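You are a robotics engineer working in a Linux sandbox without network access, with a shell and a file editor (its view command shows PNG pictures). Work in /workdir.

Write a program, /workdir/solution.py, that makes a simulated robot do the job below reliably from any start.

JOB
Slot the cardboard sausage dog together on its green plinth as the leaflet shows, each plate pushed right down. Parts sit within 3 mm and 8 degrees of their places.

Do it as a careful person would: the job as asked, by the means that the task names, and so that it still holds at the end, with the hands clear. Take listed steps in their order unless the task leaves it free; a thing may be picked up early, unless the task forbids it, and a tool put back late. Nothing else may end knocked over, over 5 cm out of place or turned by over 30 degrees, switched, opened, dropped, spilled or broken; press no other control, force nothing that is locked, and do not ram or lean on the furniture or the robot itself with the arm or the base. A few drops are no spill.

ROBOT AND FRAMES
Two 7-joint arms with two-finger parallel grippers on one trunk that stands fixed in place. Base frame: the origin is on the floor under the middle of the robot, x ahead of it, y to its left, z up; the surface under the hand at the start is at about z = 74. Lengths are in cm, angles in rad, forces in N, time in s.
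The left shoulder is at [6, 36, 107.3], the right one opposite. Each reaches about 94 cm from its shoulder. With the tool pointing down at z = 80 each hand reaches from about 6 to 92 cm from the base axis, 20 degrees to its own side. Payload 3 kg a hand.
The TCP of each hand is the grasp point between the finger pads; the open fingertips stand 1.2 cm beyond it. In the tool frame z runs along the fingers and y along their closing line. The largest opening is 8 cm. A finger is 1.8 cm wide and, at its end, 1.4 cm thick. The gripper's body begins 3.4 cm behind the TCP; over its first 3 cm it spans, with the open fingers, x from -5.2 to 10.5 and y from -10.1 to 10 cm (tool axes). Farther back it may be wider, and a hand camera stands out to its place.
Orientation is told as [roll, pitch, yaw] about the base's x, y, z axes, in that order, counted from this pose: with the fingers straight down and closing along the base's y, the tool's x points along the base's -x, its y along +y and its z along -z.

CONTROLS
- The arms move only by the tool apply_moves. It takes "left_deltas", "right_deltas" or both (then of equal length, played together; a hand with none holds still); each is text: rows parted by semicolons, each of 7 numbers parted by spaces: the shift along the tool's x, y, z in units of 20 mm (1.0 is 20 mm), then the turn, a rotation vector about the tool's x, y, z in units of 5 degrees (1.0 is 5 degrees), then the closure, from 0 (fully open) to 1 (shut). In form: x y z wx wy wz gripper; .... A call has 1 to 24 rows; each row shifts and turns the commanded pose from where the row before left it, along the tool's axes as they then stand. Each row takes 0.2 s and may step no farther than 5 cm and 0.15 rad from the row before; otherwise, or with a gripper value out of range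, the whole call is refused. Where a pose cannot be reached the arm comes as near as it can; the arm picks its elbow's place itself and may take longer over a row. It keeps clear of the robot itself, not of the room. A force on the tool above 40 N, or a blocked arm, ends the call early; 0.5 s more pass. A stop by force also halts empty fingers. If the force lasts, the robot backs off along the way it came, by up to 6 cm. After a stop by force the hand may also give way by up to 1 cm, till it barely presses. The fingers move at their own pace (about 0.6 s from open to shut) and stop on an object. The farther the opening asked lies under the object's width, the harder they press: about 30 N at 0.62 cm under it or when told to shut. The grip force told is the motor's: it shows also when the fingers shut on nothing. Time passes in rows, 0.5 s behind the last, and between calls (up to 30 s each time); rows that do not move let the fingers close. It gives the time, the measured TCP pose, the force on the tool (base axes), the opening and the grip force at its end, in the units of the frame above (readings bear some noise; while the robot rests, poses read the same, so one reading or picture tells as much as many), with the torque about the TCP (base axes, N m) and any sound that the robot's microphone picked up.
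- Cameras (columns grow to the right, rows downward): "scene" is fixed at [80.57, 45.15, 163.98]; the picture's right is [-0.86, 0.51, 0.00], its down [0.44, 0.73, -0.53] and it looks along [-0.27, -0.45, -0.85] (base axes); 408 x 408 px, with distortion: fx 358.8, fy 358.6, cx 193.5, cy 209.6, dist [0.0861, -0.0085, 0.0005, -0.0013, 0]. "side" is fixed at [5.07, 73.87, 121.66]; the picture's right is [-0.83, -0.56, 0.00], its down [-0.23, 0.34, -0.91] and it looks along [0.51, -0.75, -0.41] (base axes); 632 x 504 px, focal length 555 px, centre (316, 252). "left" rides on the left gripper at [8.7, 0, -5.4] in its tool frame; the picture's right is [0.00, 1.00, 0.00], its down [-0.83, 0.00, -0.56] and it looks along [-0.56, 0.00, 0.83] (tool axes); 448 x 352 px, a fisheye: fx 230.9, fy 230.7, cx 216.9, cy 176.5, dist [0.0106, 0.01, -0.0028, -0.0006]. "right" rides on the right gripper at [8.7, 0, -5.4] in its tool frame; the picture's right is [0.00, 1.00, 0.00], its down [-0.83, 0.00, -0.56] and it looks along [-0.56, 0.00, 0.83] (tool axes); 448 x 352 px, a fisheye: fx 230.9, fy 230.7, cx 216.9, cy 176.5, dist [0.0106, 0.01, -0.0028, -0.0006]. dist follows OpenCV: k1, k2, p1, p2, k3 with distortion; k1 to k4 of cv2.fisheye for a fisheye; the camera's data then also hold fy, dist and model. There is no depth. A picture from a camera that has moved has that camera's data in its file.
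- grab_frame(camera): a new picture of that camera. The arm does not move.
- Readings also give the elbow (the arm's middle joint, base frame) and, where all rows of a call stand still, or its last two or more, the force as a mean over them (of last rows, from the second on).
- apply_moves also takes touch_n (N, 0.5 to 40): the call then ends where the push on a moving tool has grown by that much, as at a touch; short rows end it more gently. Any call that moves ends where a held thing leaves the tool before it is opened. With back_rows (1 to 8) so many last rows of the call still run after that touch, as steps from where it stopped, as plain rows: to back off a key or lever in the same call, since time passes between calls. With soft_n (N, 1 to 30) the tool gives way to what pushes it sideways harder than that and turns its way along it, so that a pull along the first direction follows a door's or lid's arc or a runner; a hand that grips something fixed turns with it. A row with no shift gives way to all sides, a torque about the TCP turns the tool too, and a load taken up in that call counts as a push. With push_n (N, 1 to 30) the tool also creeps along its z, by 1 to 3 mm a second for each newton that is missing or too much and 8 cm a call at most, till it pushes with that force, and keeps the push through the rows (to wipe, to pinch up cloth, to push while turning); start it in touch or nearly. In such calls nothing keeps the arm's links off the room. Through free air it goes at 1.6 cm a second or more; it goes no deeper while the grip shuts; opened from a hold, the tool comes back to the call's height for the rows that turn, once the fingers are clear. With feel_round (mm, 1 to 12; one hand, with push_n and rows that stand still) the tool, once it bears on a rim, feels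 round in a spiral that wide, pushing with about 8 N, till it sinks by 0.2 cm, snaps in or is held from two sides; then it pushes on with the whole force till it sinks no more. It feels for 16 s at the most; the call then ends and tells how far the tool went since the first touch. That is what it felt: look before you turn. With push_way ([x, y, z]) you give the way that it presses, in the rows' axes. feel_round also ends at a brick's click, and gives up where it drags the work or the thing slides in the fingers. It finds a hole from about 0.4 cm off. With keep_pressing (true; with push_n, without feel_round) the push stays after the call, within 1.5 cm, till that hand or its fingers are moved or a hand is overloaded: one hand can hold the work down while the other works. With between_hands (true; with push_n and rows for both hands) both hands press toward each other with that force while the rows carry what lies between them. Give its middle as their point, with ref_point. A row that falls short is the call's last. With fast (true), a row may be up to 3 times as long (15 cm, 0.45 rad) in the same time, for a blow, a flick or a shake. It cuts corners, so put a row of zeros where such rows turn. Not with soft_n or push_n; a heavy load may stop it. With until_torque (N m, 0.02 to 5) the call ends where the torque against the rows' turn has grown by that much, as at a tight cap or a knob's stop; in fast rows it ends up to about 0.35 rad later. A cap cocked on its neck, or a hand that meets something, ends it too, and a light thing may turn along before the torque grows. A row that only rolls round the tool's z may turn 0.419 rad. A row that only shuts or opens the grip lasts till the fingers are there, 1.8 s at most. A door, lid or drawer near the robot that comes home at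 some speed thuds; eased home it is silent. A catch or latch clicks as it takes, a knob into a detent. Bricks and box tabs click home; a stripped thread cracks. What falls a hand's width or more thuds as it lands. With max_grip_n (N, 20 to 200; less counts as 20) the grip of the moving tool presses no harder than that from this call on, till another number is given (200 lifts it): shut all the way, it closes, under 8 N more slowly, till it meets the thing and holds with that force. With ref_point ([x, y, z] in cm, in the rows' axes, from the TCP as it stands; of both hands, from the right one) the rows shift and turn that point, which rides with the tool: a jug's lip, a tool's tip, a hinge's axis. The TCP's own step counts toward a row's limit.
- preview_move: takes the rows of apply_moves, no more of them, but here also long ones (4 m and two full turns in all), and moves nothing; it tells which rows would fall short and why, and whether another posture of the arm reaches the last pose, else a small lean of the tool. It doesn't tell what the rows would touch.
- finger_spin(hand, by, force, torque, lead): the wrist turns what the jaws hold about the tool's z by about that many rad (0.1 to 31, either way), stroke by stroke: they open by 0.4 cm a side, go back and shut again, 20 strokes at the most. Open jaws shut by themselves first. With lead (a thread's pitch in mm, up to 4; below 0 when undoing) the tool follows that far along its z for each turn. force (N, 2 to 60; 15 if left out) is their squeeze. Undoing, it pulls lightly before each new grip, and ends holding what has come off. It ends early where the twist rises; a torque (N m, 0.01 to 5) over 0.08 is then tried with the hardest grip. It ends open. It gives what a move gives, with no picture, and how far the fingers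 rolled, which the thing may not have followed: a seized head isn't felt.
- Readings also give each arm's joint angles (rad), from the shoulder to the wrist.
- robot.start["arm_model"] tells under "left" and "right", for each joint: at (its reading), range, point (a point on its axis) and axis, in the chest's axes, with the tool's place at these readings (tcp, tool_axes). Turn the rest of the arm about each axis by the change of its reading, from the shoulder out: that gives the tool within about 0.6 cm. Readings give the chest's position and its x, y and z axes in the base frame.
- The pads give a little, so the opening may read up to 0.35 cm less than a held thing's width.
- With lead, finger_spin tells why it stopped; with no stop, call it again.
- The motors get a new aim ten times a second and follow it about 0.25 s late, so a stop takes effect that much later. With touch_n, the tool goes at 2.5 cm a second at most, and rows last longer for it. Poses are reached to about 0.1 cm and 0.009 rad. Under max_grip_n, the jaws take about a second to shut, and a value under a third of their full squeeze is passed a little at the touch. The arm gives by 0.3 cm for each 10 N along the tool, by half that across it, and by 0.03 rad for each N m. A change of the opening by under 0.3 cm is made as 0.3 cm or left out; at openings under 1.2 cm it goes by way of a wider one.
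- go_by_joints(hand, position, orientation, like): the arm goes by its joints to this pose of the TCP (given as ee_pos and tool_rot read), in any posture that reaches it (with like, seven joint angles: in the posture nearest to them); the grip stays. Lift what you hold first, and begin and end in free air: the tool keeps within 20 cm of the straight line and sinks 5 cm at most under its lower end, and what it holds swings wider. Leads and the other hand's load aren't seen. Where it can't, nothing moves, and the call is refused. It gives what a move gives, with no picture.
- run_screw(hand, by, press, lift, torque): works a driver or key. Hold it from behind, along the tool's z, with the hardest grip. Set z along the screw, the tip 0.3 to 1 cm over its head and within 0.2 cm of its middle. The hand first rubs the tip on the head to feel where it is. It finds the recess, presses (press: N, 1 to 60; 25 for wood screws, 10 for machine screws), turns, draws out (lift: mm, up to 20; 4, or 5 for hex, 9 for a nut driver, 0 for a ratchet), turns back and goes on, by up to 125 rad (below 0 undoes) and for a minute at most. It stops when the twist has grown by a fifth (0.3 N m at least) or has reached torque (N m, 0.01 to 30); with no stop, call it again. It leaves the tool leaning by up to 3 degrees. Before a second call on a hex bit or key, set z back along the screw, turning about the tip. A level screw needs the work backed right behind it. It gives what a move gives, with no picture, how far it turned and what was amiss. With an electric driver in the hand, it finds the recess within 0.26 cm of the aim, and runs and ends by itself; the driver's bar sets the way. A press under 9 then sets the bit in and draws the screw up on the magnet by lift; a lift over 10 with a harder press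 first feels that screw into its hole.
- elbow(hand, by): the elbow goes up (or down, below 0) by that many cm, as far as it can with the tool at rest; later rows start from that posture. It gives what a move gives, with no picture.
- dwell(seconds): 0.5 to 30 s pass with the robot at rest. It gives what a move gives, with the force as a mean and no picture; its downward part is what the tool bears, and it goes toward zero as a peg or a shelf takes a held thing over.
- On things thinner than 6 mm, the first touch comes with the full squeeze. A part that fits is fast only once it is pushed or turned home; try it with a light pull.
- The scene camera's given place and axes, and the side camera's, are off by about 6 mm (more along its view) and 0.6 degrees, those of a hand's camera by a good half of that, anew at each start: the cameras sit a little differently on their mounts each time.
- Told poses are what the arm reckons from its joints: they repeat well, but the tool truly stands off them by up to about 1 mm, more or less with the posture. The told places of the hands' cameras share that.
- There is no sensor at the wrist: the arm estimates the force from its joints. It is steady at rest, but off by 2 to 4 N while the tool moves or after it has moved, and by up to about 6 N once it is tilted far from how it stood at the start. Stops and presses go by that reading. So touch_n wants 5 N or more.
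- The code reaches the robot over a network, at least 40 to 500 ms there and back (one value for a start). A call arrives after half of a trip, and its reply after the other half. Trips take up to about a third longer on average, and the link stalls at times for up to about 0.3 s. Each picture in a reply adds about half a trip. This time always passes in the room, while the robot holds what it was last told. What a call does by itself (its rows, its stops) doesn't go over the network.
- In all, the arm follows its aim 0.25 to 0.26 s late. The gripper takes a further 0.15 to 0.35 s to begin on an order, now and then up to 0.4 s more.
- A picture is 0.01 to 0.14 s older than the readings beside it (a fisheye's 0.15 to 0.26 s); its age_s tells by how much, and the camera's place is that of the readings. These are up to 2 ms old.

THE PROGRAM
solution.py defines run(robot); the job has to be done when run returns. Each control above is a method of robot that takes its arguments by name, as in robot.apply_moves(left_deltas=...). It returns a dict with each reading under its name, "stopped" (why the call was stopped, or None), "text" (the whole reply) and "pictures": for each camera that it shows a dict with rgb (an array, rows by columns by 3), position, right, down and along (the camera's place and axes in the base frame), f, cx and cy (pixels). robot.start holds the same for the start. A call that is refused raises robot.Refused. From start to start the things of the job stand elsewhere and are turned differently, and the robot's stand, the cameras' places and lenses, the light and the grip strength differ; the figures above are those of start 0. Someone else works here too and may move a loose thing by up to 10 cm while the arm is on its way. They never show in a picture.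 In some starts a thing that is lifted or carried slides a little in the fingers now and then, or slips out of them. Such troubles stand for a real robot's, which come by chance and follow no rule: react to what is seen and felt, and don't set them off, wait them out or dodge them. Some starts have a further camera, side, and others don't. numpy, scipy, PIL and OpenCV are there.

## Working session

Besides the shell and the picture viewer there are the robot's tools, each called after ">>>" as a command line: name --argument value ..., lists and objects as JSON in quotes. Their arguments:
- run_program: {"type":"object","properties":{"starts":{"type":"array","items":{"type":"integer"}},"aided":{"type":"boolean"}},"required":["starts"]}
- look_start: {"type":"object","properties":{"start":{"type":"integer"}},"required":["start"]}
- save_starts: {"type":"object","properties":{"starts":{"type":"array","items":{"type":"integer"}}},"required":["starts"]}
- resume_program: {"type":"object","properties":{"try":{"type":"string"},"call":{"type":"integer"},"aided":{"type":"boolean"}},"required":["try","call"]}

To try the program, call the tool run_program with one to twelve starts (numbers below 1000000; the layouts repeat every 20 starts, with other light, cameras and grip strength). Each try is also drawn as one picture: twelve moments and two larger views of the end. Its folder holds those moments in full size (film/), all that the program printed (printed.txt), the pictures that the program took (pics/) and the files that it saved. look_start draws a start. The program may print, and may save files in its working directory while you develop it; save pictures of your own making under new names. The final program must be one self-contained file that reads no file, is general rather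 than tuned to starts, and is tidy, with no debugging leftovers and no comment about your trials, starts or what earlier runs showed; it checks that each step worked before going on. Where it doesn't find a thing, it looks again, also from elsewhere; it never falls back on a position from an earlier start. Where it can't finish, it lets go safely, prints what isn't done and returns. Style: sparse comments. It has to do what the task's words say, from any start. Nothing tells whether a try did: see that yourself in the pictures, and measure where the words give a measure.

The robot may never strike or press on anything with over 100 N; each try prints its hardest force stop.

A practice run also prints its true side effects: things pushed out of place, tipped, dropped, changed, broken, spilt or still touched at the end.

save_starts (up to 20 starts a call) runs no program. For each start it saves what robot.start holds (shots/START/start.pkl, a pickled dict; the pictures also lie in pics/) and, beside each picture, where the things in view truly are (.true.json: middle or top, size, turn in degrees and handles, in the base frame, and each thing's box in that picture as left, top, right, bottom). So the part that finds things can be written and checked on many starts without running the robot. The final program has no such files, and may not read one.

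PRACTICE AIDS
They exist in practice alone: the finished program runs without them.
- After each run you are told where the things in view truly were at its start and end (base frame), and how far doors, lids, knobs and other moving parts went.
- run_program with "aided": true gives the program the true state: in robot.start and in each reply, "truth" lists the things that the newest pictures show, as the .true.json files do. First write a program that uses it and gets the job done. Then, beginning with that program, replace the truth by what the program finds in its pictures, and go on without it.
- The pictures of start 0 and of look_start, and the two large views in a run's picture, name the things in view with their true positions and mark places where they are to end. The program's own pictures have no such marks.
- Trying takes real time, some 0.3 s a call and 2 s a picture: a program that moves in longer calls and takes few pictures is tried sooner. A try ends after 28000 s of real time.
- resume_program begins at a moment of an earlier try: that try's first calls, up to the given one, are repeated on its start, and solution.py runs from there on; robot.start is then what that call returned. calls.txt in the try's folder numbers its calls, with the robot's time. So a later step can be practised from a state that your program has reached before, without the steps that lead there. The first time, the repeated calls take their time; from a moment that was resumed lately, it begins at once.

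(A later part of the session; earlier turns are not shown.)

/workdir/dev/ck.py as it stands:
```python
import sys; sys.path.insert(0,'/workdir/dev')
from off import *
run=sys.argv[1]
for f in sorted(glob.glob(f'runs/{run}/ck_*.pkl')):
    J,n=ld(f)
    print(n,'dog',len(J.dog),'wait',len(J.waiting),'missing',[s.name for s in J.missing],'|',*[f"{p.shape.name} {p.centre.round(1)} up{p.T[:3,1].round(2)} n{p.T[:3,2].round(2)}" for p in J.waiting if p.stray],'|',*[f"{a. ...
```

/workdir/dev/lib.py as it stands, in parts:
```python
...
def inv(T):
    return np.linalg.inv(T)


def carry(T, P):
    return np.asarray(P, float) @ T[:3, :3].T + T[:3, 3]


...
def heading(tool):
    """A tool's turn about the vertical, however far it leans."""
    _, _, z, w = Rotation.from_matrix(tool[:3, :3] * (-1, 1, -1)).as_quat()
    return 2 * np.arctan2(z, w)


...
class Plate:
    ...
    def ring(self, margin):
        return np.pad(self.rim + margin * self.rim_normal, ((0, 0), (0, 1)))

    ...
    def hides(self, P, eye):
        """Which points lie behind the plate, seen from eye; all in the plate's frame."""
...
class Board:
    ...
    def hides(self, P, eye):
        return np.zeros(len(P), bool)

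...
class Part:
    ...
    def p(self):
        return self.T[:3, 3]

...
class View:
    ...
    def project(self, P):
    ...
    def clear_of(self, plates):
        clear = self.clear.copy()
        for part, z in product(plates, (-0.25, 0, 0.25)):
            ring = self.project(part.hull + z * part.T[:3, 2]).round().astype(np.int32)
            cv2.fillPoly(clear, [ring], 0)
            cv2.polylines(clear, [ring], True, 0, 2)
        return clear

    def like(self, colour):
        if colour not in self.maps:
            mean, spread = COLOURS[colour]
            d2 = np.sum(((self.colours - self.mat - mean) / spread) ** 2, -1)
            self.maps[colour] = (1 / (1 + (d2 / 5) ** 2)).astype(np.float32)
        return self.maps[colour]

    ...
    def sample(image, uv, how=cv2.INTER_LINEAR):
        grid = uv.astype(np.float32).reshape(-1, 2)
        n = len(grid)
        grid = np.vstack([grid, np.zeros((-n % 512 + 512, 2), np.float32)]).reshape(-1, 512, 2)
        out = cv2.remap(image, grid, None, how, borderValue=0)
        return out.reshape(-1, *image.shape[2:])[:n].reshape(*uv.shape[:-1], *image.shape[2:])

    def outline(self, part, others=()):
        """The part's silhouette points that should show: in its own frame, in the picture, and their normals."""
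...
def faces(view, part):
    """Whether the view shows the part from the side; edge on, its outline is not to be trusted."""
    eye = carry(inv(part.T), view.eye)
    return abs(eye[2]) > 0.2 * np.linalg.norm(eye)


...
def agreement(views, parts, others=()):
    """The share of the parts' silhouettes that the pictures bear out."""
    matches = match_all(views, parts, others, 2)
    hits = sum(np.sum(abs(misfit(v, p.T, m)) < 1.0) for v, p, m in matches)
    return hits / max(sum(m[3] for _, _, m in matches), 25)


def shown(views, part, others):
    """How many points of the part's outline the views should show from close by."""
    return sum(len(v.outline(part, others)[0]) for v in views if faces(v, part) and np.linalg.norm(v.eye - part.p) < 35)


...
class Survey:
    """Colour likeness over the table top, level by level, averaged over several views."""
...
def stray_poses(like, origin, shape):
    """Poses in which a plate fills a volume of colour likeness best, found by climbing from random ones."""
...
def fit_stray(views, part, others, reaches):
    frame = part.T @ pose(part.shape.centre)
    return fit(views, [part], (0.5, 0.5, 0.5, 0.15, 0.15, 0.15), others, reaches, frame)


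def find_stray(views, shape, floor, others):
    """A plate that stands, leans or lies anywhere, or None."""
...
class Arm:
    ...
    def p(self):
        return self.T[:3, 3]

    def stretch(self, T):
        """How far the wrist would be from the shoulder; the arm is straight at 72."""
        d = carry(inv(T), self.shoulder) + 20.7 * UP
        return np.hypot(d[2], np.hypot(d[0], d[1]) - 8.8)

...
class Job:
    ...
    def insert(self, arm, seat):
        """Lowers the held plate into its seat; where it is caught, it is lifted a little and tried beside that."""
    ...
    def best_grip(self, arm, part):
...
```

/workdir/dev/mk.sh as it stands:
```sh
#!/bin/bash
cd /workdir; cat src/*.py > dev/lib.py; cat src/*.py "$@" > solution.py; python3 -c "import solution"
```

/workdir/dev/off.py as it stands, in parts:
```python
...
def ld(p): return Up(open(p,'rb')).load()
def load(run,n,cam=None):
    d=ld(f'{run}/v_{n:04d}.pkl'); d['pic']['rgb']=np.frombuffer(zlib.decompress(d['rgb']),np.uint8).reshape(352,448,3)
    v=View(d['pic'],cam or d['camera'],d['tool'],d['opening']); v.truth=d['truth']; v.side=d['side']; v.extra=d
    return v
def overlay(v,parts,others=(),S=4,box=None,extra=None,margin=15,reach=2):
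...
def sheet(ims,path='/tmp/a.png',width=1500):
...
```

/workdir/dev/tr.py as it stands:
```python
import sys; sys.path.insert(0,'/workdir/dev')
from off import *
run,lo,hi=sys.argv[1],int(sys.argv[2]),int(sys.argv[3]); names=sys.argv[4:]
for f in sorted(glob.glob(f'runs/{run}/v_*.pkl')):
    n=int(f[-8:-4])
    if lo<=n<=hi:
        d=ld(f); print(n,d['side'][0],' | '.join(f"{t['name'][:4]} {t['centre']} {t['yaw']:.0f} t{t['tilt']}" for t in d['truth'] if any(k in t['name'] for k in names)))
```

View /workdir/runs/020_start2/film.png

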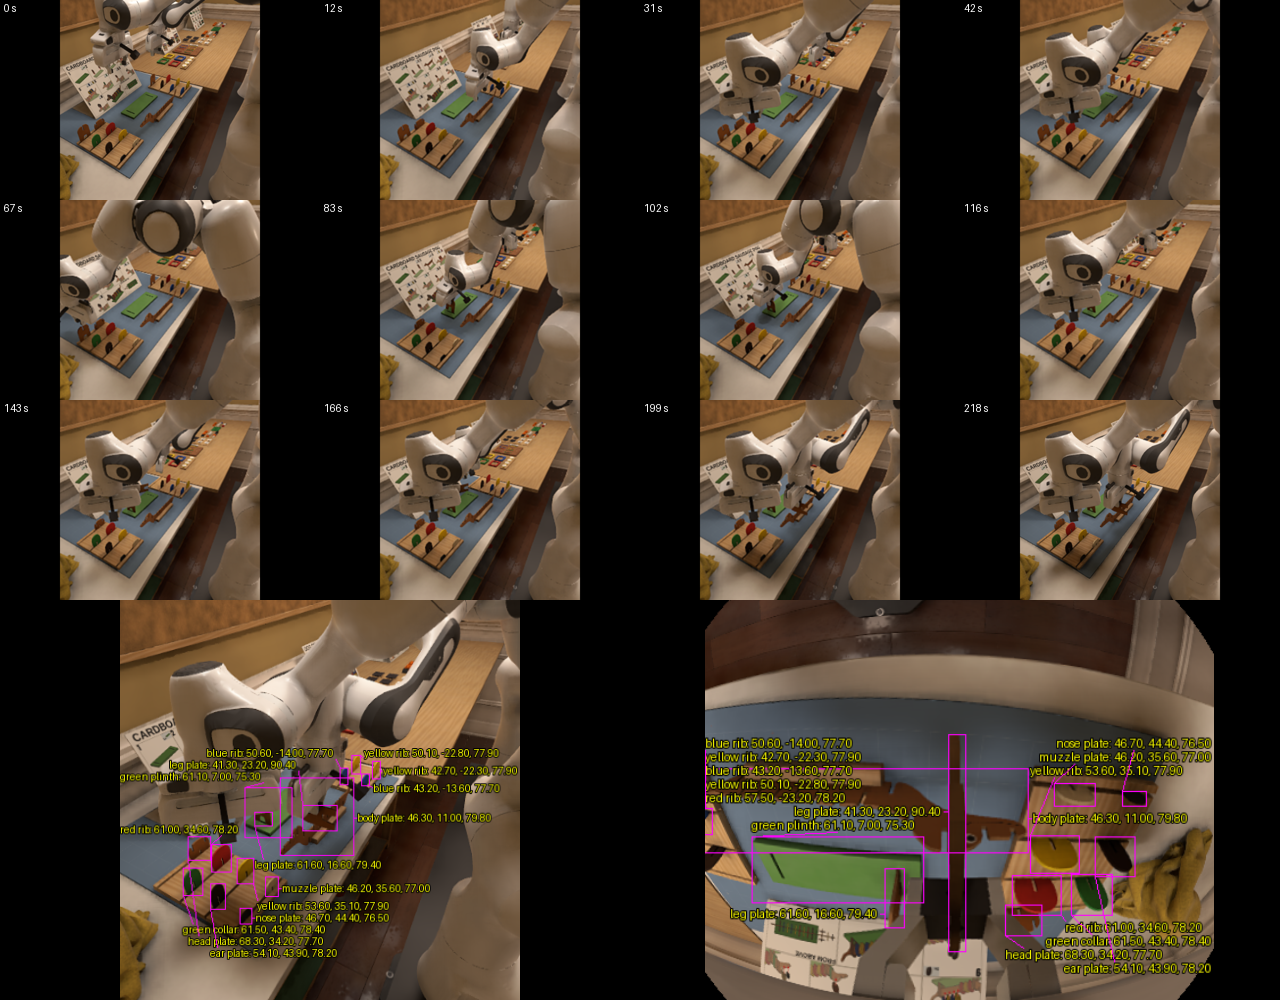

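```bash
cd /workdir && cat > /tmp/q.py <<'E'
import sys; sys.path.insert(0,'/workdir/dev')
from off import *
for run,c,side in (('020_start2',95,1),('020_start2',100,1),('020_start8',169,0),('020_start8',176,0)):
    J,n=ld(f'runs/{run}/ck_{c:04d}.pkl'); a=J.arms[side]
    print(run,a.side,a.p,'heading',heading(a.T),a.T[:3,2],'stretch',a.stretch(a.T),'other',J.arms[1-side].p, heading(J.arms[1-side].T))
E
python3 /tmp/q.py; python3 dev/tr.py 020_start2 66 95 leg | cut -c1-200; cat dev/t_g.py; cat runs/017_start0/printed.txt | cut -c1-200 | head -40
for k in 1 3 4 6 7 9 10 11 13 15; do echo == $k; python3 dev/ck.py 020_start$k | cut -c1-230 | awk '{k=$0; sub(/^[0-9]+ /,"",k); k=substr(k,1,60); if(k!=p) print; p=k}' | tail -n +2 | grep -v "missing \[\] | | *$"; done
```

```text
020_start2 right [41.45 23.13 92.76] heading 0.031006000012500007 [ 0.004  0.003 -1.   ] stretch 60.35989189856628 other [49.95 41.92 96.73] -0.797
020_start2 right [41.37 23.16 92.94] heading 0.024003000003250004 [ 0.002  0.003 -1.   ] stretch 60.386368409722046 other [49.95 41.92 96.73] -0.797
020_start8 left [45.61 13.16 79.62] heading 2.2849439985766447 [ 0.008  0.016 -1.   ] stretch 37.60820029863021 other [ 49.92 -33.99  96.51] 0.8000050000120833
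020_start8 left [45.49 13.2  79.64] heading 2.292950998999573 [ 0.006  0.015 -1.   ] stretch 37.497115559456454 other [ 49.92 -33.99  96.51] 0.8000050000120833
66 r leg  [61.6, 16.6, 79.4] -3 t0 | leg  [65.4, -14.9, 79.4] -93 t0
74 r leg  [61.6, 16.6, 79.4] -3 t0 | leg  [67.7, -4.9, 77.4] 110 t90
76 r leg  [61.6, 16.6, 79.4] -3 t0 | leg  [67.7, -4.9, 77.4] 110 t90
78 r leg  [61.6, 16.6, 79.4] -3 t0 | leg  [67.7, -4.9, 77.4] 110 t90
81 r leg  [61.6, 16.6, 79.4] -3 t0 | leg  [67.7, -4.9, 77.4] 110 t90
84 r leg  [61.6, 16.6, 79.4] -3 t0 | leg  [67.7, -4.9, 77.4] 110 t90
86 r leg  [61.6, 16.6, 79.4] -3 t0 | leg  [67.7, -4.9, 77.4] 110 t90

def run(robot):
    J=begin(robot)
    for a in J.arms: print(a.side, robot.start['arm_model'][a.side]['range'], np.round(robot.start['arm_model'][a.side]['at'],2))
    def prev(a,*goals):
        path=a.steps(goals,4); idx=np.unique(np.linspace(0,len(path)-1,min(24,len(path))).round().astype(int)); T=a.aim; rows=[]
        for i in idx:
            d=inv(T)@path[i]; T=path[i]
            rows.append(' '.join(f'{v:.5f}' for v in (*d[:3, 3] / 2, *np.degrees(turn_of(d)) / 5, a.closure)))
        return robot.preview_move(**{a.side+'_deltas':'; '.join(rows)})
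    J.floor=74.6
    J.park(J.right); J.park(J.left)
    a=J.left
    for y in (0,2.0):
        r=prev(a,tool_down((55,20,84),y)); print({k:v for k,v in r.items() if k!='pictures'})
    for a in J.arms:
        for p in ((45,0),(55,25*a.sign),(70,10*a.sign),(68,35*a.sign)):
            print(a.side,p,''.join('.' if 'short' not in prev(a,tool_down((*p,78),np.radians(y)))['text'] else 'x' for y in range(-180,180,10)))
    for a in J.arms:
        for yaw in (1.57,1.2,0.8):
            T=tool_down((46,2,97),-a.sign*yaw); H=T@pose(turn=(0,-np.pi/2,0))
            r=prev(a,T,H); print(a.side,yaw,H[:3,2],H[:3,0],r['text'][:200])
left hand would fall short: row 7, 8, 9, 10, 11, 12, 13, 14, 15, 16, 17, 18, 19, 20, 21 (row 7: the arm would meet the other arm; short by 0.5 cm and 0.0 rad; no clear posture reaches the last pose fr
['stopped', 'text', 'left hand would fall short', 'pictures']
(61, -4.3) 90 0 True 2.2204460492503136e-16 [['7', '8'], ['9', '10'], ['12', '13']]
(61, -4.3) 90 15 True -0.2588190451025206 [['10', '11'], ['12', '13'], ['15', '16']]
(61, -4.3) 50 22 True -0.2869652992419899 [['13', '14'], ['16', '17'], ['16', '17']]
(61, -4.3) 125 18 True -0.2531319026622778 [['9', '10'], ['11', '12'], ['15', '16']]
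(61.6, 3.2) 90 0 True 2.2204460492503128e-16 [['14', '15'], ['14', '15'], ['20', '21']]
(61.6, 3.2) 90 15 True -0.25881904510252046 [['18', '19'], ['18', '19'], []]
(61.6, 3.2) 50 22 True -0.28696529924198977 [['19', '20'], ['19', '20'], []]
(61.6, 3.2) 125 18 True -0.25313190266227775 [['19', '20'], ['20', '21'], []]
(68, 13) 90 0 True 2.220446049250313e-16 [['14', '15'], ['14', '15'], ['20', '21']]
(68, 13) 90 15 True -0.2588190451025205 [['18', '19'], ['18', '19'], []]
(68, 13) 50 22 True -0.2869652992419898 [['19', '20'], ['19', '20'], []]
(68, 13) 125 18 True -0.2531319026622778 [['19', '20'], ['20', '21'], []]
== 1
145 dog 4 wait 11 missing ['yellow rib'] | |
197 dog 4 wait 12 missing [] | yellow rib [57.9 63.3 75.2] up[-0.37  0.9   0.25] n[ 0.23  0.34 -0.91] |
221 dog 4 wait 12 missing [] | yellow rib [57.9 63.3 75.4] up[-0.35  0.86  0.38] n[ 0.13  0.45 -0.89] |
235 dog 4 wait 11 missing ['yellow rib'] | |
329 dog 4 wait 12 missing [] | yellow rib [65.9 64.7 77.2] up[-0.72 -0.63 -0.28] n[-0.53  0.77 -0.37] |
343 dog 4 wait 11 missing ['yellow rib'] | |
== 3
143 dog 4 wait 11 missing ['yellow rib'] | |
== 4
145 dog 4 wait 11 missing ['yellow rib'] | |
209 dog 4 wait 11 missing ['yellow rib'] | yellow rib [66.4  8.7 76.2] up[-0.29  0.09  0.95] n[-0.3   0.94 -0.18] |
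245 dog 4 wait 11 missing ['yellow rib'] | yellow rib [54.  36.5 83.4] up[-0.67 -0.53  0.51] n[0.06 0.65 0.76] |
269 dog 4 wait 11 missing ['yellow rib'] | yellow rib [63.7  3.7 78.9] up[ 0.19 -0.48 -0.86] n[-0.88  0.31 -0.37] |
283 dog 4 wait 11 missing ['yellow rib'] | yellow rib [64.1 48.4 77. ] up[-0.9  -0.13  0.41] n[-0.11 -0.86 -0.51] |
307 dog 4 wait 11 missing ['yellow rib'] | yellow rib [63.5  3.6 78.7] up[-0.2   0.64  0.74] n[-0.85  0.27 -0.46] |
== 6
44 dog 0 wait 15 missing ['leg plate'] | |
201 dog 1 wait 15 missing [] | leg plate [59.6 29.9 78.7] up[-0.7  -0.28  0.66] n[-0.55 -0.38 -0.74] |
== 7
75 dog 1 wait 14 missing ['leg plate'] | |
219 dog 2 wait 13 missing ['body plate'] | |
285 dog 3 wait 12 missing ['red rib'] | |
== 9
76 dog 1 wait 14 missing ['leg plate'] | |
168 dog 3 wait 12 missing ['red rib'] | |
== 10
90 dog 1 wait 14 missing ['leg plate'] | |
189 dog 3 wait 12 missing ['red rib'] | |
209 dog 3 wait 12 missing ['red rib'] | red rib [77.3  0.9 74.9] up[-0.01  1.    0.03] n[ 0.05 -0.03  1.  ] |
256 dog 3 wait 13 missing [] | red rib [77.3  0.9 74.9] up[-0.01  1.    0.03] n[ 0.05 -0.03  1.  ] |
== 11
84 dog 1 wait 14 missing ['leg plate'] | |
94 dog 1 wait 15 missing [] | leg plate [ 68.  -14.5  76.3] up[-0.98  0.18  0.01] n[ 0.   -0.02  1.  ] |
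== 13
162 dog 3 wait 12 missing ['red rib'] | |
186 dog 4 wait 11 missing ['yellow rib'] | |
253 dog 4 wait 12 missing [] | yellow rib [61.1 11.3 75.9] up[-0.9   0.37 -0.23] n[-0.31 -0.17  0.94] |
277 dog 4 wait 12 missing [] | yellow rib [61.1 11.3 76. ] up[-0.89  0.4  -0.23] n[-0.32 -0.17  0.93] |
297 dog 4 wait 12 missing [] | yellow rib [61.1 11.3 75.9] up[-0.89  0.4  -0.23] n[-0.31 -0.16  0.94] |
== 15
73 dog 1 wait 14 missing ['leg plate'] | |
111 dog 1 wait 15 missing [] | leg plate [57.5  0.5 74.8] up[-0.49 -0.87 -0.  ] n[ 0.01 -0.01  1.  ] |
```

```bash
cd /workdir && dev/mk.sh && cat > /tmp/q.py <<'E'
import sys; sys.path.insert(0,'/workdir/dev')
from off import *
ims=[]
for k,c in ((11,94),(15,111),(6,201),(13,253),(10,256),(4,209)):
    run=f'runs/020_start{k}'
    J,n=ld(f'{run}/ck_{c:04d}.pkl'); p=[p for p in J.waiting if p.stray][0]
    vs=[load(run,int(f[-8:-4])) for f in sorted(glob.glob(run+'/v_*.pkl')) if c-60<int(f[-8:-4])<=c]
    v=max(vs,key=lambda v:len(v.outline(p,J.plates)[0])*(30/np.linalg.norm(v.eye-p.centre)))
    uv=v.project(p.centre).astype(int); box=(max(uv[0]-110,0),max(uv[1]-85,0),uv[0]+110,uv[1]+85)
    ims.append(overlay(v,[p],J.plates,S=2,box=box))
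    print(k,p.shape.name,p.centre,[ (t['centre'],t['tilt']) for t in v.truth if p.shape.name in t['name']],'plinth',J.plinth.p,'rows',J.rows,[J.best_grip(a,p) and J.best_grip(a,p)[:2] for a in J.arms])
sheet(ims)
E
python3 /tmp/q.py
```

```text
11 leg plate [ 67.984 -14.456  76.348] [([65.9, 13.3, 79.4], 0), ([74.2, -18.0, 79.4], 0)] plinth [64.481  3.818 75.942] rows (np.float64(47.81796819004312), np.float64(74.43828278266795)) [None, None]
15 leg plate [57.549  0.544 74.837] [([66.6, 22.4, 79.4], 0), ([61.6, -1.9, 77.4], 90)] plinth [66.772 12.832 75.932] rows (np.float64(50.13338553744119), np.float64(72.58673773043229)) [None, None]
6 leg plate [59.632 29.927 78.683] [([59.9, 29.9, 78.9], 61), ([67.3, -23.4, 79.4], 0)] plinth [60.934 -4.275 75.913] rows (np.float64(42.74027809274316), np.float64(67.38827279152453)) [None, None]
13 yellow rib [61.111 11.312 75.851] [([53.7, 3.9, 82.3], 1), ([56.7, -26.7, 77.9], 0), ([49.3, -26.1, 77.9], 0)] plinth [69.971  4.977 75.922] rows (np.float64(49.383398322686105), np.float64(77.4749687794016)) [(np.float64(-0.06839629374160366), 'edges'), (np.float64(-0.018758190268466507), 'edges')]
10 red rib [77.261  0.91  74.947] [([77.2, 1.1, 74.8], 90), ([61.2, 12.1, 74.8], 90)] plinth [69.361  0.437 76.011] rows (np.float64(48.09583353274551), np.float64(75.70104813084517)) [None, None]
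4 yellow rib [66.399  8.677 76.213] [([63.5, 7.6, 81.0], 0), ([52.7, -29.2, 77.9], 0), ([45.3, -29.1, 77.9], 0)] plinth [61.475  3.322 75.97 ] rows (np.float64(45.31774563557209), np.float64(68.3935244643001)) [None, None]
```

View /tmp/a.png

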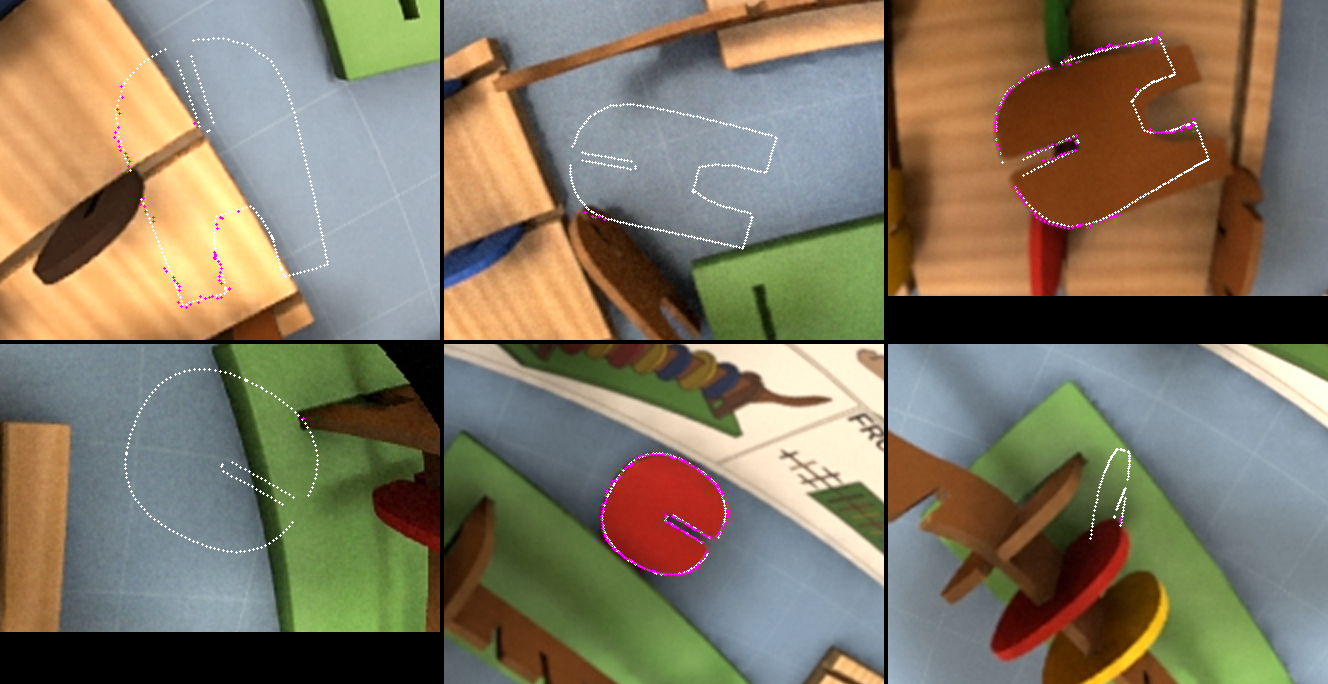

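```bash
cd /workdir && python3 dev/tr.py 020_start4 128 215 yellow | cut -c1-170 | awk '{k=$0; sub(/^[0-9]+ . /,"",k); if(k!=p) print; p=k}'; echo; python3 dev/tr.py 020_start13 175 300 yellow | cut -c1-170 | awk '{k=$0; sub(/^[0-9]+ . /,"",k); if(k!=p) print; p=k}';  echo; python3 dev/tr.py 020_start6 35 200 leg | cut -c1-170 | awk '{k=$0; sub(/^[0-9]+ . /,"",k); if(k!=p) print; p=k}'; echo; ls runs/020_start6/v_* | sed 's/.*v_0//; s/.pkl//' | tr '\n' ' '; echo; ls runs/020_start4/v_* | sed 's/.*v_0//; s/.pkl//' | tr '\n' ' '; head -c 900 runs/019_start0/printed.txt; nproc
```

```text
134 l yell [53.3, 28.8, 77.9] -91 t0 | yell [52.7, -29.2, 77.9] -91 t0 | yell [45.3, -29.1, 77.9] -91 t0
148 l yell [59.7, 15.9, 77.5] -51 t0 | yell [52.7, -29.2, 77.9] -91 t0 | yell [45.3, -29.1, 77.9] -91 t0
172 l yell [47.3, 5.2, 82.2] -91 t0 | yell [52.7, -29.2, 77.9] -91 t0 | yell [45.3, -29.1, 77.9] -91 t0
180 l yell [47.1, 5.2, 78.1] -90 t0 | yell [52.7, -29.2, 77.9] -91 t0 | yell [45.3, -29.1, 77.9] -91 t0
191 l yell [63.5, 7.6, 81.0] -26 t0 | yell [52.7, -29.2, 77.9] -91 t0 | yell [45.3, -29.1, 77.9] -91 t0
213 l yell [63.5, 7.6, 81.0] -28 t0 | yell [52.7, -29.2, 77.9] -91 t0 | yell [63.3, 7.1, 83.0] 150 t0

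175 l yell [61.8, 31.0, 77.9] -95 t0 | yell [56.7, -26.7, 77.9] -95 t0 | yell [49.3, -26.1, 77.9] -95 t0
189 l yell [61.8, 30.9, 77.9] -95 t0 | yell [56.7, -26.7, 77.9] -95 t0 | yell [49.3, -26.1, 77.9] -95 t0
211 l yell [53.7, 3.9, 82.3] -95 t1 | yell [56.7, -26.7, 77.9] -95 t0 | yell [49.3, -26.1, 77.9] -95 t0
222 l yell [53.6, 4.1, 78.1] -95 t0 | yell [56.7, -26.7, 77.9] -95 t0 | yell [49.3, -26.1, 77.9] -95 t0
234 l yell [61.1, 11.3, 75.7] 69 t103 | yell [56.7, -26.7, 77.9] -95 t0 | yell [49.3, -26.1, 77.9] -95 t0

36 l leg  [64.8, 34.6, 79.4] -88 t0 | leg  [67.3, -23.4, 79.4] -88 t0
47 l leg  [59.9, 29.9, 78.9] -66 t61 | leg  [67.3, -23.4, 79.4] -88 t0
191 r leg  [59.9, 29.9, 78.9] -66 t61 | leg  [55.1, 3.3, 83.9] -142 t0
199 r leg  [59.9, 29.9, 78.9] -66 t61 | leg  [55.0, 3.2, 79.4] -142 t0

002 004 006 008 010 012 014 016 018 021 023 025 027 029 031 033 036 038 047 049 051 054 057 059 061 064 066 068 071 073 075 078 081 083 085 088 090 092 095 097 099 102 105 107 109 112 114 116 119 121 123 126 129 131 133 136 138 140 143 145 147 150 153 155 157 160 163 165 167 170 173 175 177 180 183 185 191 199 201 
002 004 006 008 010 012 014 016 018 021 023 025 027 029 031 033 036 038 045 055 064 066 069 071 080 087 089 092 094 101 108 110 112 114 124 134 136 148 150 152 155 158 160 172 180 182 191 193 195 198 201 203 213 215 217 220 223 225 227 230 233 235 237 240 243 245 248 250 252 255 258 260 262 265 267 269 272 274 276 279 281 283 286 288 290 293 296 298 300 303 305 307 left [[-2.86234, 2.86234], [-1.72788, 1.72788], [-2.86234, 2.86234], [0.10472, 3.03687], [-2.86234, 2.86234], [-0.57596, 3.12414], [-3.64774, 2.07694]] [ 0.33 -0.13  0.09  2.33  0.01  0.94  0.42]
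right [[-2.86234, 2.86234], [-1.72788, 1.72788], [-2.86234, 2.86234], [0.10472, 3.03687], [-2.86234, 2.86234], [-0.57596, 3.12414], [-3.64774, 2.07694]] [ 0.17  0.08  0.09  2.09 -0.01  0.96  0.26]
{'stopped': None, 'text': 'every row is in reach', 'every row is in reach': '', 'truth': [{'name': 'green plinth', 'centre': [64.2, 1.5, 75.3], 'size': [25.0, 9.0, 1.4], 'yaw': -90.0, 'tilt': 0, 'foot_top_z': [74.6, 76.0]}, {'name': 'body plate', 'centre': [49.2, 3.5, 79.8], 'size': [37.0, 0.4, 9.2], 'yaw': -90.0, 'tilt': 0, 'foot_top_z': [75.2, 84.4]}, {'name': 'leg plate', 'centre': [69.6, 36.9, 79.4], 'size': [5.6, 0.4, 8.8], 'yaw': -90.0, 'tilt': 0, 'foot_top_z': [75.0, 83.8]}, {'name': 'leg plate'2
```

```bash
cd /workdir && cat > dev/bench.py <<'E'
import sys; sys.path.insert(0,'/workdir/dev')
from off import *
lib.note=lambda *a:None; lib.truth=lambda *a:None
def cases(pattern):
    for run in sorted(glob.glob('runs/'+pattern)):
        ns=[int(f[-8:-4]) for f in sorted(glob.glob(run+'/v_*.pkl'))]; last=None
        for f in sorted(glob.glob(run+'/ck_*.pkl')):
            J,n=ld(f)
            if not J.missing or not J.grooves: continue
            nx=[k for k in ns if k>n][:4]
            if len(nx)<4: continue
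            vs=[load(run,k) for k in nx]
            for shape in J.missing:
                known=[p.centre for p in J.plates if p.shape is shape]
                ts=[t for v in vs for t in v.truth if shape.name in t['name'] and all(np.linalg.norm(t['centre']-c)>1.5 for c in known)]
                t=ts[0] if ts else None
                key=(shape.name,t and t['centre'])
                if key!=last: yield run,n,J,vs,shape,t
                last=key
def fill(vs,part,others):
    a=b=0
    for v in vs:
        if not faces(v,part): continue
        P=carry(part.T,part.shape.face[::7]); uv=v.project(P); ok=v.sample(v.clear,uv)>0.99
        for o in others:
            back=inv(o.T); ok&=~o.shape.hides(carry(back,P),carry(back,v.eye))
        a+=(v.sample(v.like(part.shape.colour),uv)[ok]>0.2).sum(); b+=ok.sum()
    return a/max(b,1), b/len(part.shape.face[::7])
if __name__=='__main__':
    for run,n,J,vs,shape,t in cases(sys.argv[1]):
        t0=time.time(); p=find_stray(vs,shape,J.floor,J.plates)
        s=f"{run[5:]} {n} {shape.name[:6]} true {t and (t['centre'],t['tilt'])}"
        if p: s+=f" err {t and np.linalg.norm(p.centre-t['centre']).round(2)} tilt {np.degrees(np.arccos(p.T[2,1])):.0f} agr {agreement(vs,[p],J.plates):.2f} shown {shown(vs,p,J.plates)/len(shape.points):.1f} fill {np.round(fill(vs,p,J.plates),2)}"
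        print(s,f'{time.time()-t0:.0f}s',flush=True)
E
timeout 570 python3 dev/bench.py '020_*' 2>&1 | grep -v Warn
```

```text
020_start1 145 yellow true ([9.5, 28.0, 0.2], 90) err 90.85 tilt 52 agr 0.58 shown 0.8 fill [1.   1.94] 9s
020_start10 90 leg pl true ([68.2, -6.0, 76.2], 90) err 0.04 tilt 91 agr 0.87 shown 4.2 fill [0.97 4.  ] 6s
020_start10 189 red ri true ([77.2, 1.1, 74.8], 90) err 0.25 tilt 88 agr 0.83 shown 3.1 fill [0.98 3.07] 6s
020_start10 209 red ri true ([61.2, 12.1, 74.8], 90) err 0.07 tilt 91 agr 0.92 shown 4.1 fill [0.99 4.  ] 6s
  return np.round((np.asarray(P) - self.low) / self.RES).astype(np.int32)
020_start11 84 leg pl true ([68.0, -14.5, 76.2], 90) err 0.16 tilt 90 agr 0.83 shown 4.0 fill [1.   3.87] 6s
020_start13 162 red ri true ([67.3, 11.7, 81.0], 0) err 0.08 tilt 1 agr 0.94 shown 1.9 fill [0.98 1.97] 6s
020_start13 186 yellow true ([61.8, 30.9, 77.9], 0) err 0.06 tilt 0 agr 0.84 shown 2.1 fill [1. 2.] 6s
020_start13 231 yellow true ([61.1, 11.3, 75.7], 103) err 0.13 tilt 105 agr 0.86 shown 3.8 fill [1.   3.83] 5s
020_start15 73 leg pl true ([61.6, -1.9, 77.4], 90) err 0.08 tilt 90 agr 0.90 shown 2.8 fill [0.98 3.  ] 4s
020_start2 71 leg pl true ([67.7, -4.9, 77.4], 90) err 0.1 tilt 90 agr 0.95 shown 2.5 fill [0.96 2.49] 4s
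020_start3 143 yellow true ([63.5, 9.8, 83.0], 0) err 0.12 tilt 1 agr 0.91 shown 2.7 fill [1.   2.84] 4s
020_start3 181 yellow true ([55.3, 12.3, 77.5], 179) err 0.15 tilt 175 agr 0.63 shown 2.1 fill [0.98 2.  ] 4s
020_start3 260 yellow true ([49.1, 10.1, 79.3], 0) err 0.04 tilt 1 agr 0.92 shown 3.0 fill [1. 3.] 4s
020_start4 145 yellow true ([59.7, 15.9, 77.5], 0) err 0.08 tilt 1 agr 0.95 shown 3.1 fill [1. 3.] 6s
020_start4 188 yellow true ([63.5, 7.6, 81.0], 0) err 5.7 tilt 18 agr 0.51 shown 0.7 fill [0.81 0.83] 10s
020_start6 44 leg pl true ([59.9, 29.9, 78.9], 61) 11s
020_start7 75 leg pl true ([55.3, -6.9, 77.4], 90) err 0.1 tilt 90 agr 0.87 shown 2.8 fill [0.98 3.  ] 6s
020_start7 153 leg pl true ([60.2, 2.8, 76.2], 90) err 0.11 tilt 90 agr 0.84 shown 4.2 fill [0.97 4.  ] 6s
020_start7 219 body p true ([46.0, 13.5, 79.8], 0) err 0.09 tilt 1 agr 0.82 shown 2.3 fill [1.   2.52] 6s
020_start7 285 red ri true ([60.1, 35.7, 78.2], 0) err 0.13 tilt 1 agr 0.86 shown 3.0 fill [0.99 3.  ] 5s
020_start8 127 red ri true ([65.2, 6.4, 86.1], 20) err 0.06 tilt 19 agr 0.94 shown 1.7 fill [1.   1.59] 5s
020_start9 76 leg pl true ([73.2, -6.1, 80.4], 0) err 0.04 tilt 1 agr 0.85 shown 2.7 fill [0.99 2.78] 5s
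020_start9 168 red ri true ([54.5, 11.1, 76.6], 90) err 0.29 tilt 93 agr 0.80 shown 2.5 fill [0.99 2.37] 5s
020_start9 224 red ri true ([56.9, 17.1, 77.8], 0) err 0.14 tilt 0 agr 0.96 shown 3.1 fill [0.99 3.  ] 4s
```

```bash
cd /workdir && cat > /tmp/q.py <<'E'
import sys; sys.path.insert(0,'/workdir/dev')
from bench import *
lib.note=print
run,n,J,vs,shape,t=next(cases('020_start6'))
p=find_stray(vs,shape,J.floor,J.plates)
J2,_=ld(run+'/ck_0201.pkl'); q=[p for p in J2.waiting if p.stray][0]
print(fit_stray(vs,q,J.plates,(12,8,5,3,2)),q.centre,q.T[:3,1],q.T[:3,2],t)
ims=[]
for v in vs:
    uv=v.project(q.centre).astype(int); box=(max(uv[0]-80,0),max(uv[1]-70,0),uv[0]+80,uv[1]+70)
    ims.append(overlay(v,[q],J.plates,S=2,box=box))
for v in vs:
    uv=v.project(q.centre).astype(int); box=(max(uv[0]-80,0),max(uv[1]-70,0),uv[0]+80,uv[1]+70)
    m=np.dstack([v.like('brown'),v.like('brown'),v.clear_of(J.plates)*0.5])*255
    ims.append(cv2.resize(m[box[1]:box[3],box[0]:box[2]].astype(np.uint8),None,fx=2,fy=2))
sheet(ims,width=1300)
E
python3 /tmp/q.py 2>&1 | cut -c1-200
```

```text
/workdir/dev/lib.py:156: RuntimeWarning: invalid value encountered in cast
  return np.round((np.asarray(P) - self.low) / self.RES).astype(np.int32)
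   cand 0.604179702065885 [61.569 28.684 77.157] [-0.18   0.892  0.414]
   cand 0.5985390381887554 [58.808 30.409 77.145] [ 0.813 -0.229  0.535]
   cand 0.5746038782596588 [60.865 30.282 77.078] [-0.502 -0.676 -0.539]
   cand 0.5730938822651903 [61.561 28.435 78.041] [-0.088  0.981 -0.171]
   cand 0.5700082185709228 [60.056 29.842 78.119] [0.737 0.674 0.05 ]
   cand 0.5640017201006412 [59.088 29.171 76.991] [-0.759 -0.288 -0.584]
   fits [0.292 0.235 0.267 0.25  0.278 0.266 0.27  0.236]
   fits [0.194 0.165 0.216 0.238 0.167 0.205 0.19  0.261]
   fits [0.214 0.197 0.262 0.228 0.22  0.262 0.197 0.192]
   fits [0.259 0.28  0.311 0.388 0.313 0.34  0.218 0.336]
   fits [0.201 0.224 0.197 0.166 0.231 0.231 0.177 0.196]
   fits [0.224 0.162 0.29  0.215 0.215 0.189 0.201 0.183]
0.7882231404958677 [59.888 29.87  79.032] [-0.837 -0.251  0.486] [-0.378 -0.377 -0.846] {'name': 'leg plate', 'centre': [59.9, 29.9, 78.9], 'size': [5.6, 0.4, 8.8], 'yaw': -66.0, 'tilt': 61, 'foot_top
```

View /tmp/a.png

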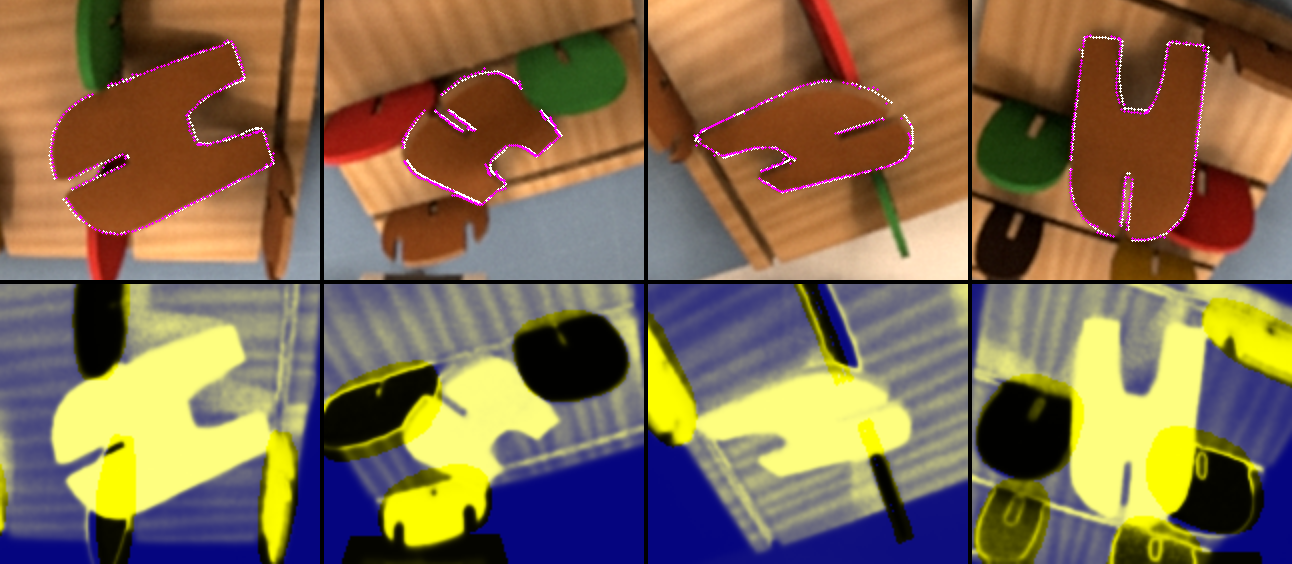

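```bash
cd /workdir && cat > /tmp/q.py <<'E'
import sys; sys.path.insert(0,'/workdir/dev')
from bench import *
run,n,J,vs,shape,t=next(cases('020_start6'))
J2,_=ld(run+'/ck_0201.pkl'); q=[p for p in J2.waiting if p.stray][0]
fit_stray(vs,q,J.plates,(12,8,5,3,2))
heights = J.floor + np.arange(0.2, 17, Survey.STEP); origin=np.array([Survey.XS[0], Survey.YS[0], heights[0]])
def sc(like,T):
    def m(P):
        c=((carry(T,P)-origin)/0.3+0.5).astype(int); return like[np.clip(c[:,2],0,None),c[:,0],c[:,1]].mean()
    return round(m(shape.face),2),round(m(shape.ring(0.6)),2)
orig=[v.like('brown').copy() for v in vs]
for power in (1,3):
  for known in ('all','same'):
    for v,o in zip(vs,orig): v.maps['brown']=o**power
    k=[p for p in J.plates if known=='all' or p.shape.colour==shape.colour]
    like=Survey(vs,heights,['brown'],k,alike=True).like['brown']
    Ts=stray_poses(like,origin,shape)
    print(power,known,'true',sc(like,q.T),[(sc(like,T),round(np.linalg.norm(carry(T,shape.centre)-q.centre),1),round(abs(T[:3,2]@q.T[:3,2]),2)) for T in Ts[:4]])
E
python3 /tmp/q.py 2>&1 | sed 's/np.float..//g' | cut -c1-260
```

```text
1 all true ((0.81), (0.38)) [(((0.69), (0.46)), (2.8), (0.62)), (((0.69), (0.46)), (2.2), (0.67)), (((0.73), (0.55)), (2.2), (0.9)), (((0.71), (0.5)), (2.4), (0.19))]
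1 same true ((0.83), (0.36)) [(((0.81), (0.34)), (0.2), (1.0)), (((0.71), (0.5)), (2.4), (0.63)), (((0.71), (0.49)), (2.0), (0.03)), (((0.69), (0.52)), (1.5), (0.31))]
3 all true ((0.79), (0.13)) [(((0.77), (0.12)), (0.1), (1.0)), (((0.69), (0.39)), (1.9), (0.53)), (((0.74), (0.41)), (1.1), (0.92)), (((0.73), (0.42)), (0.9), (0.54))]
3 same true ((0.81), (0.12)) [(((0.8), (0.12)), (0.2), (1.0))]
```

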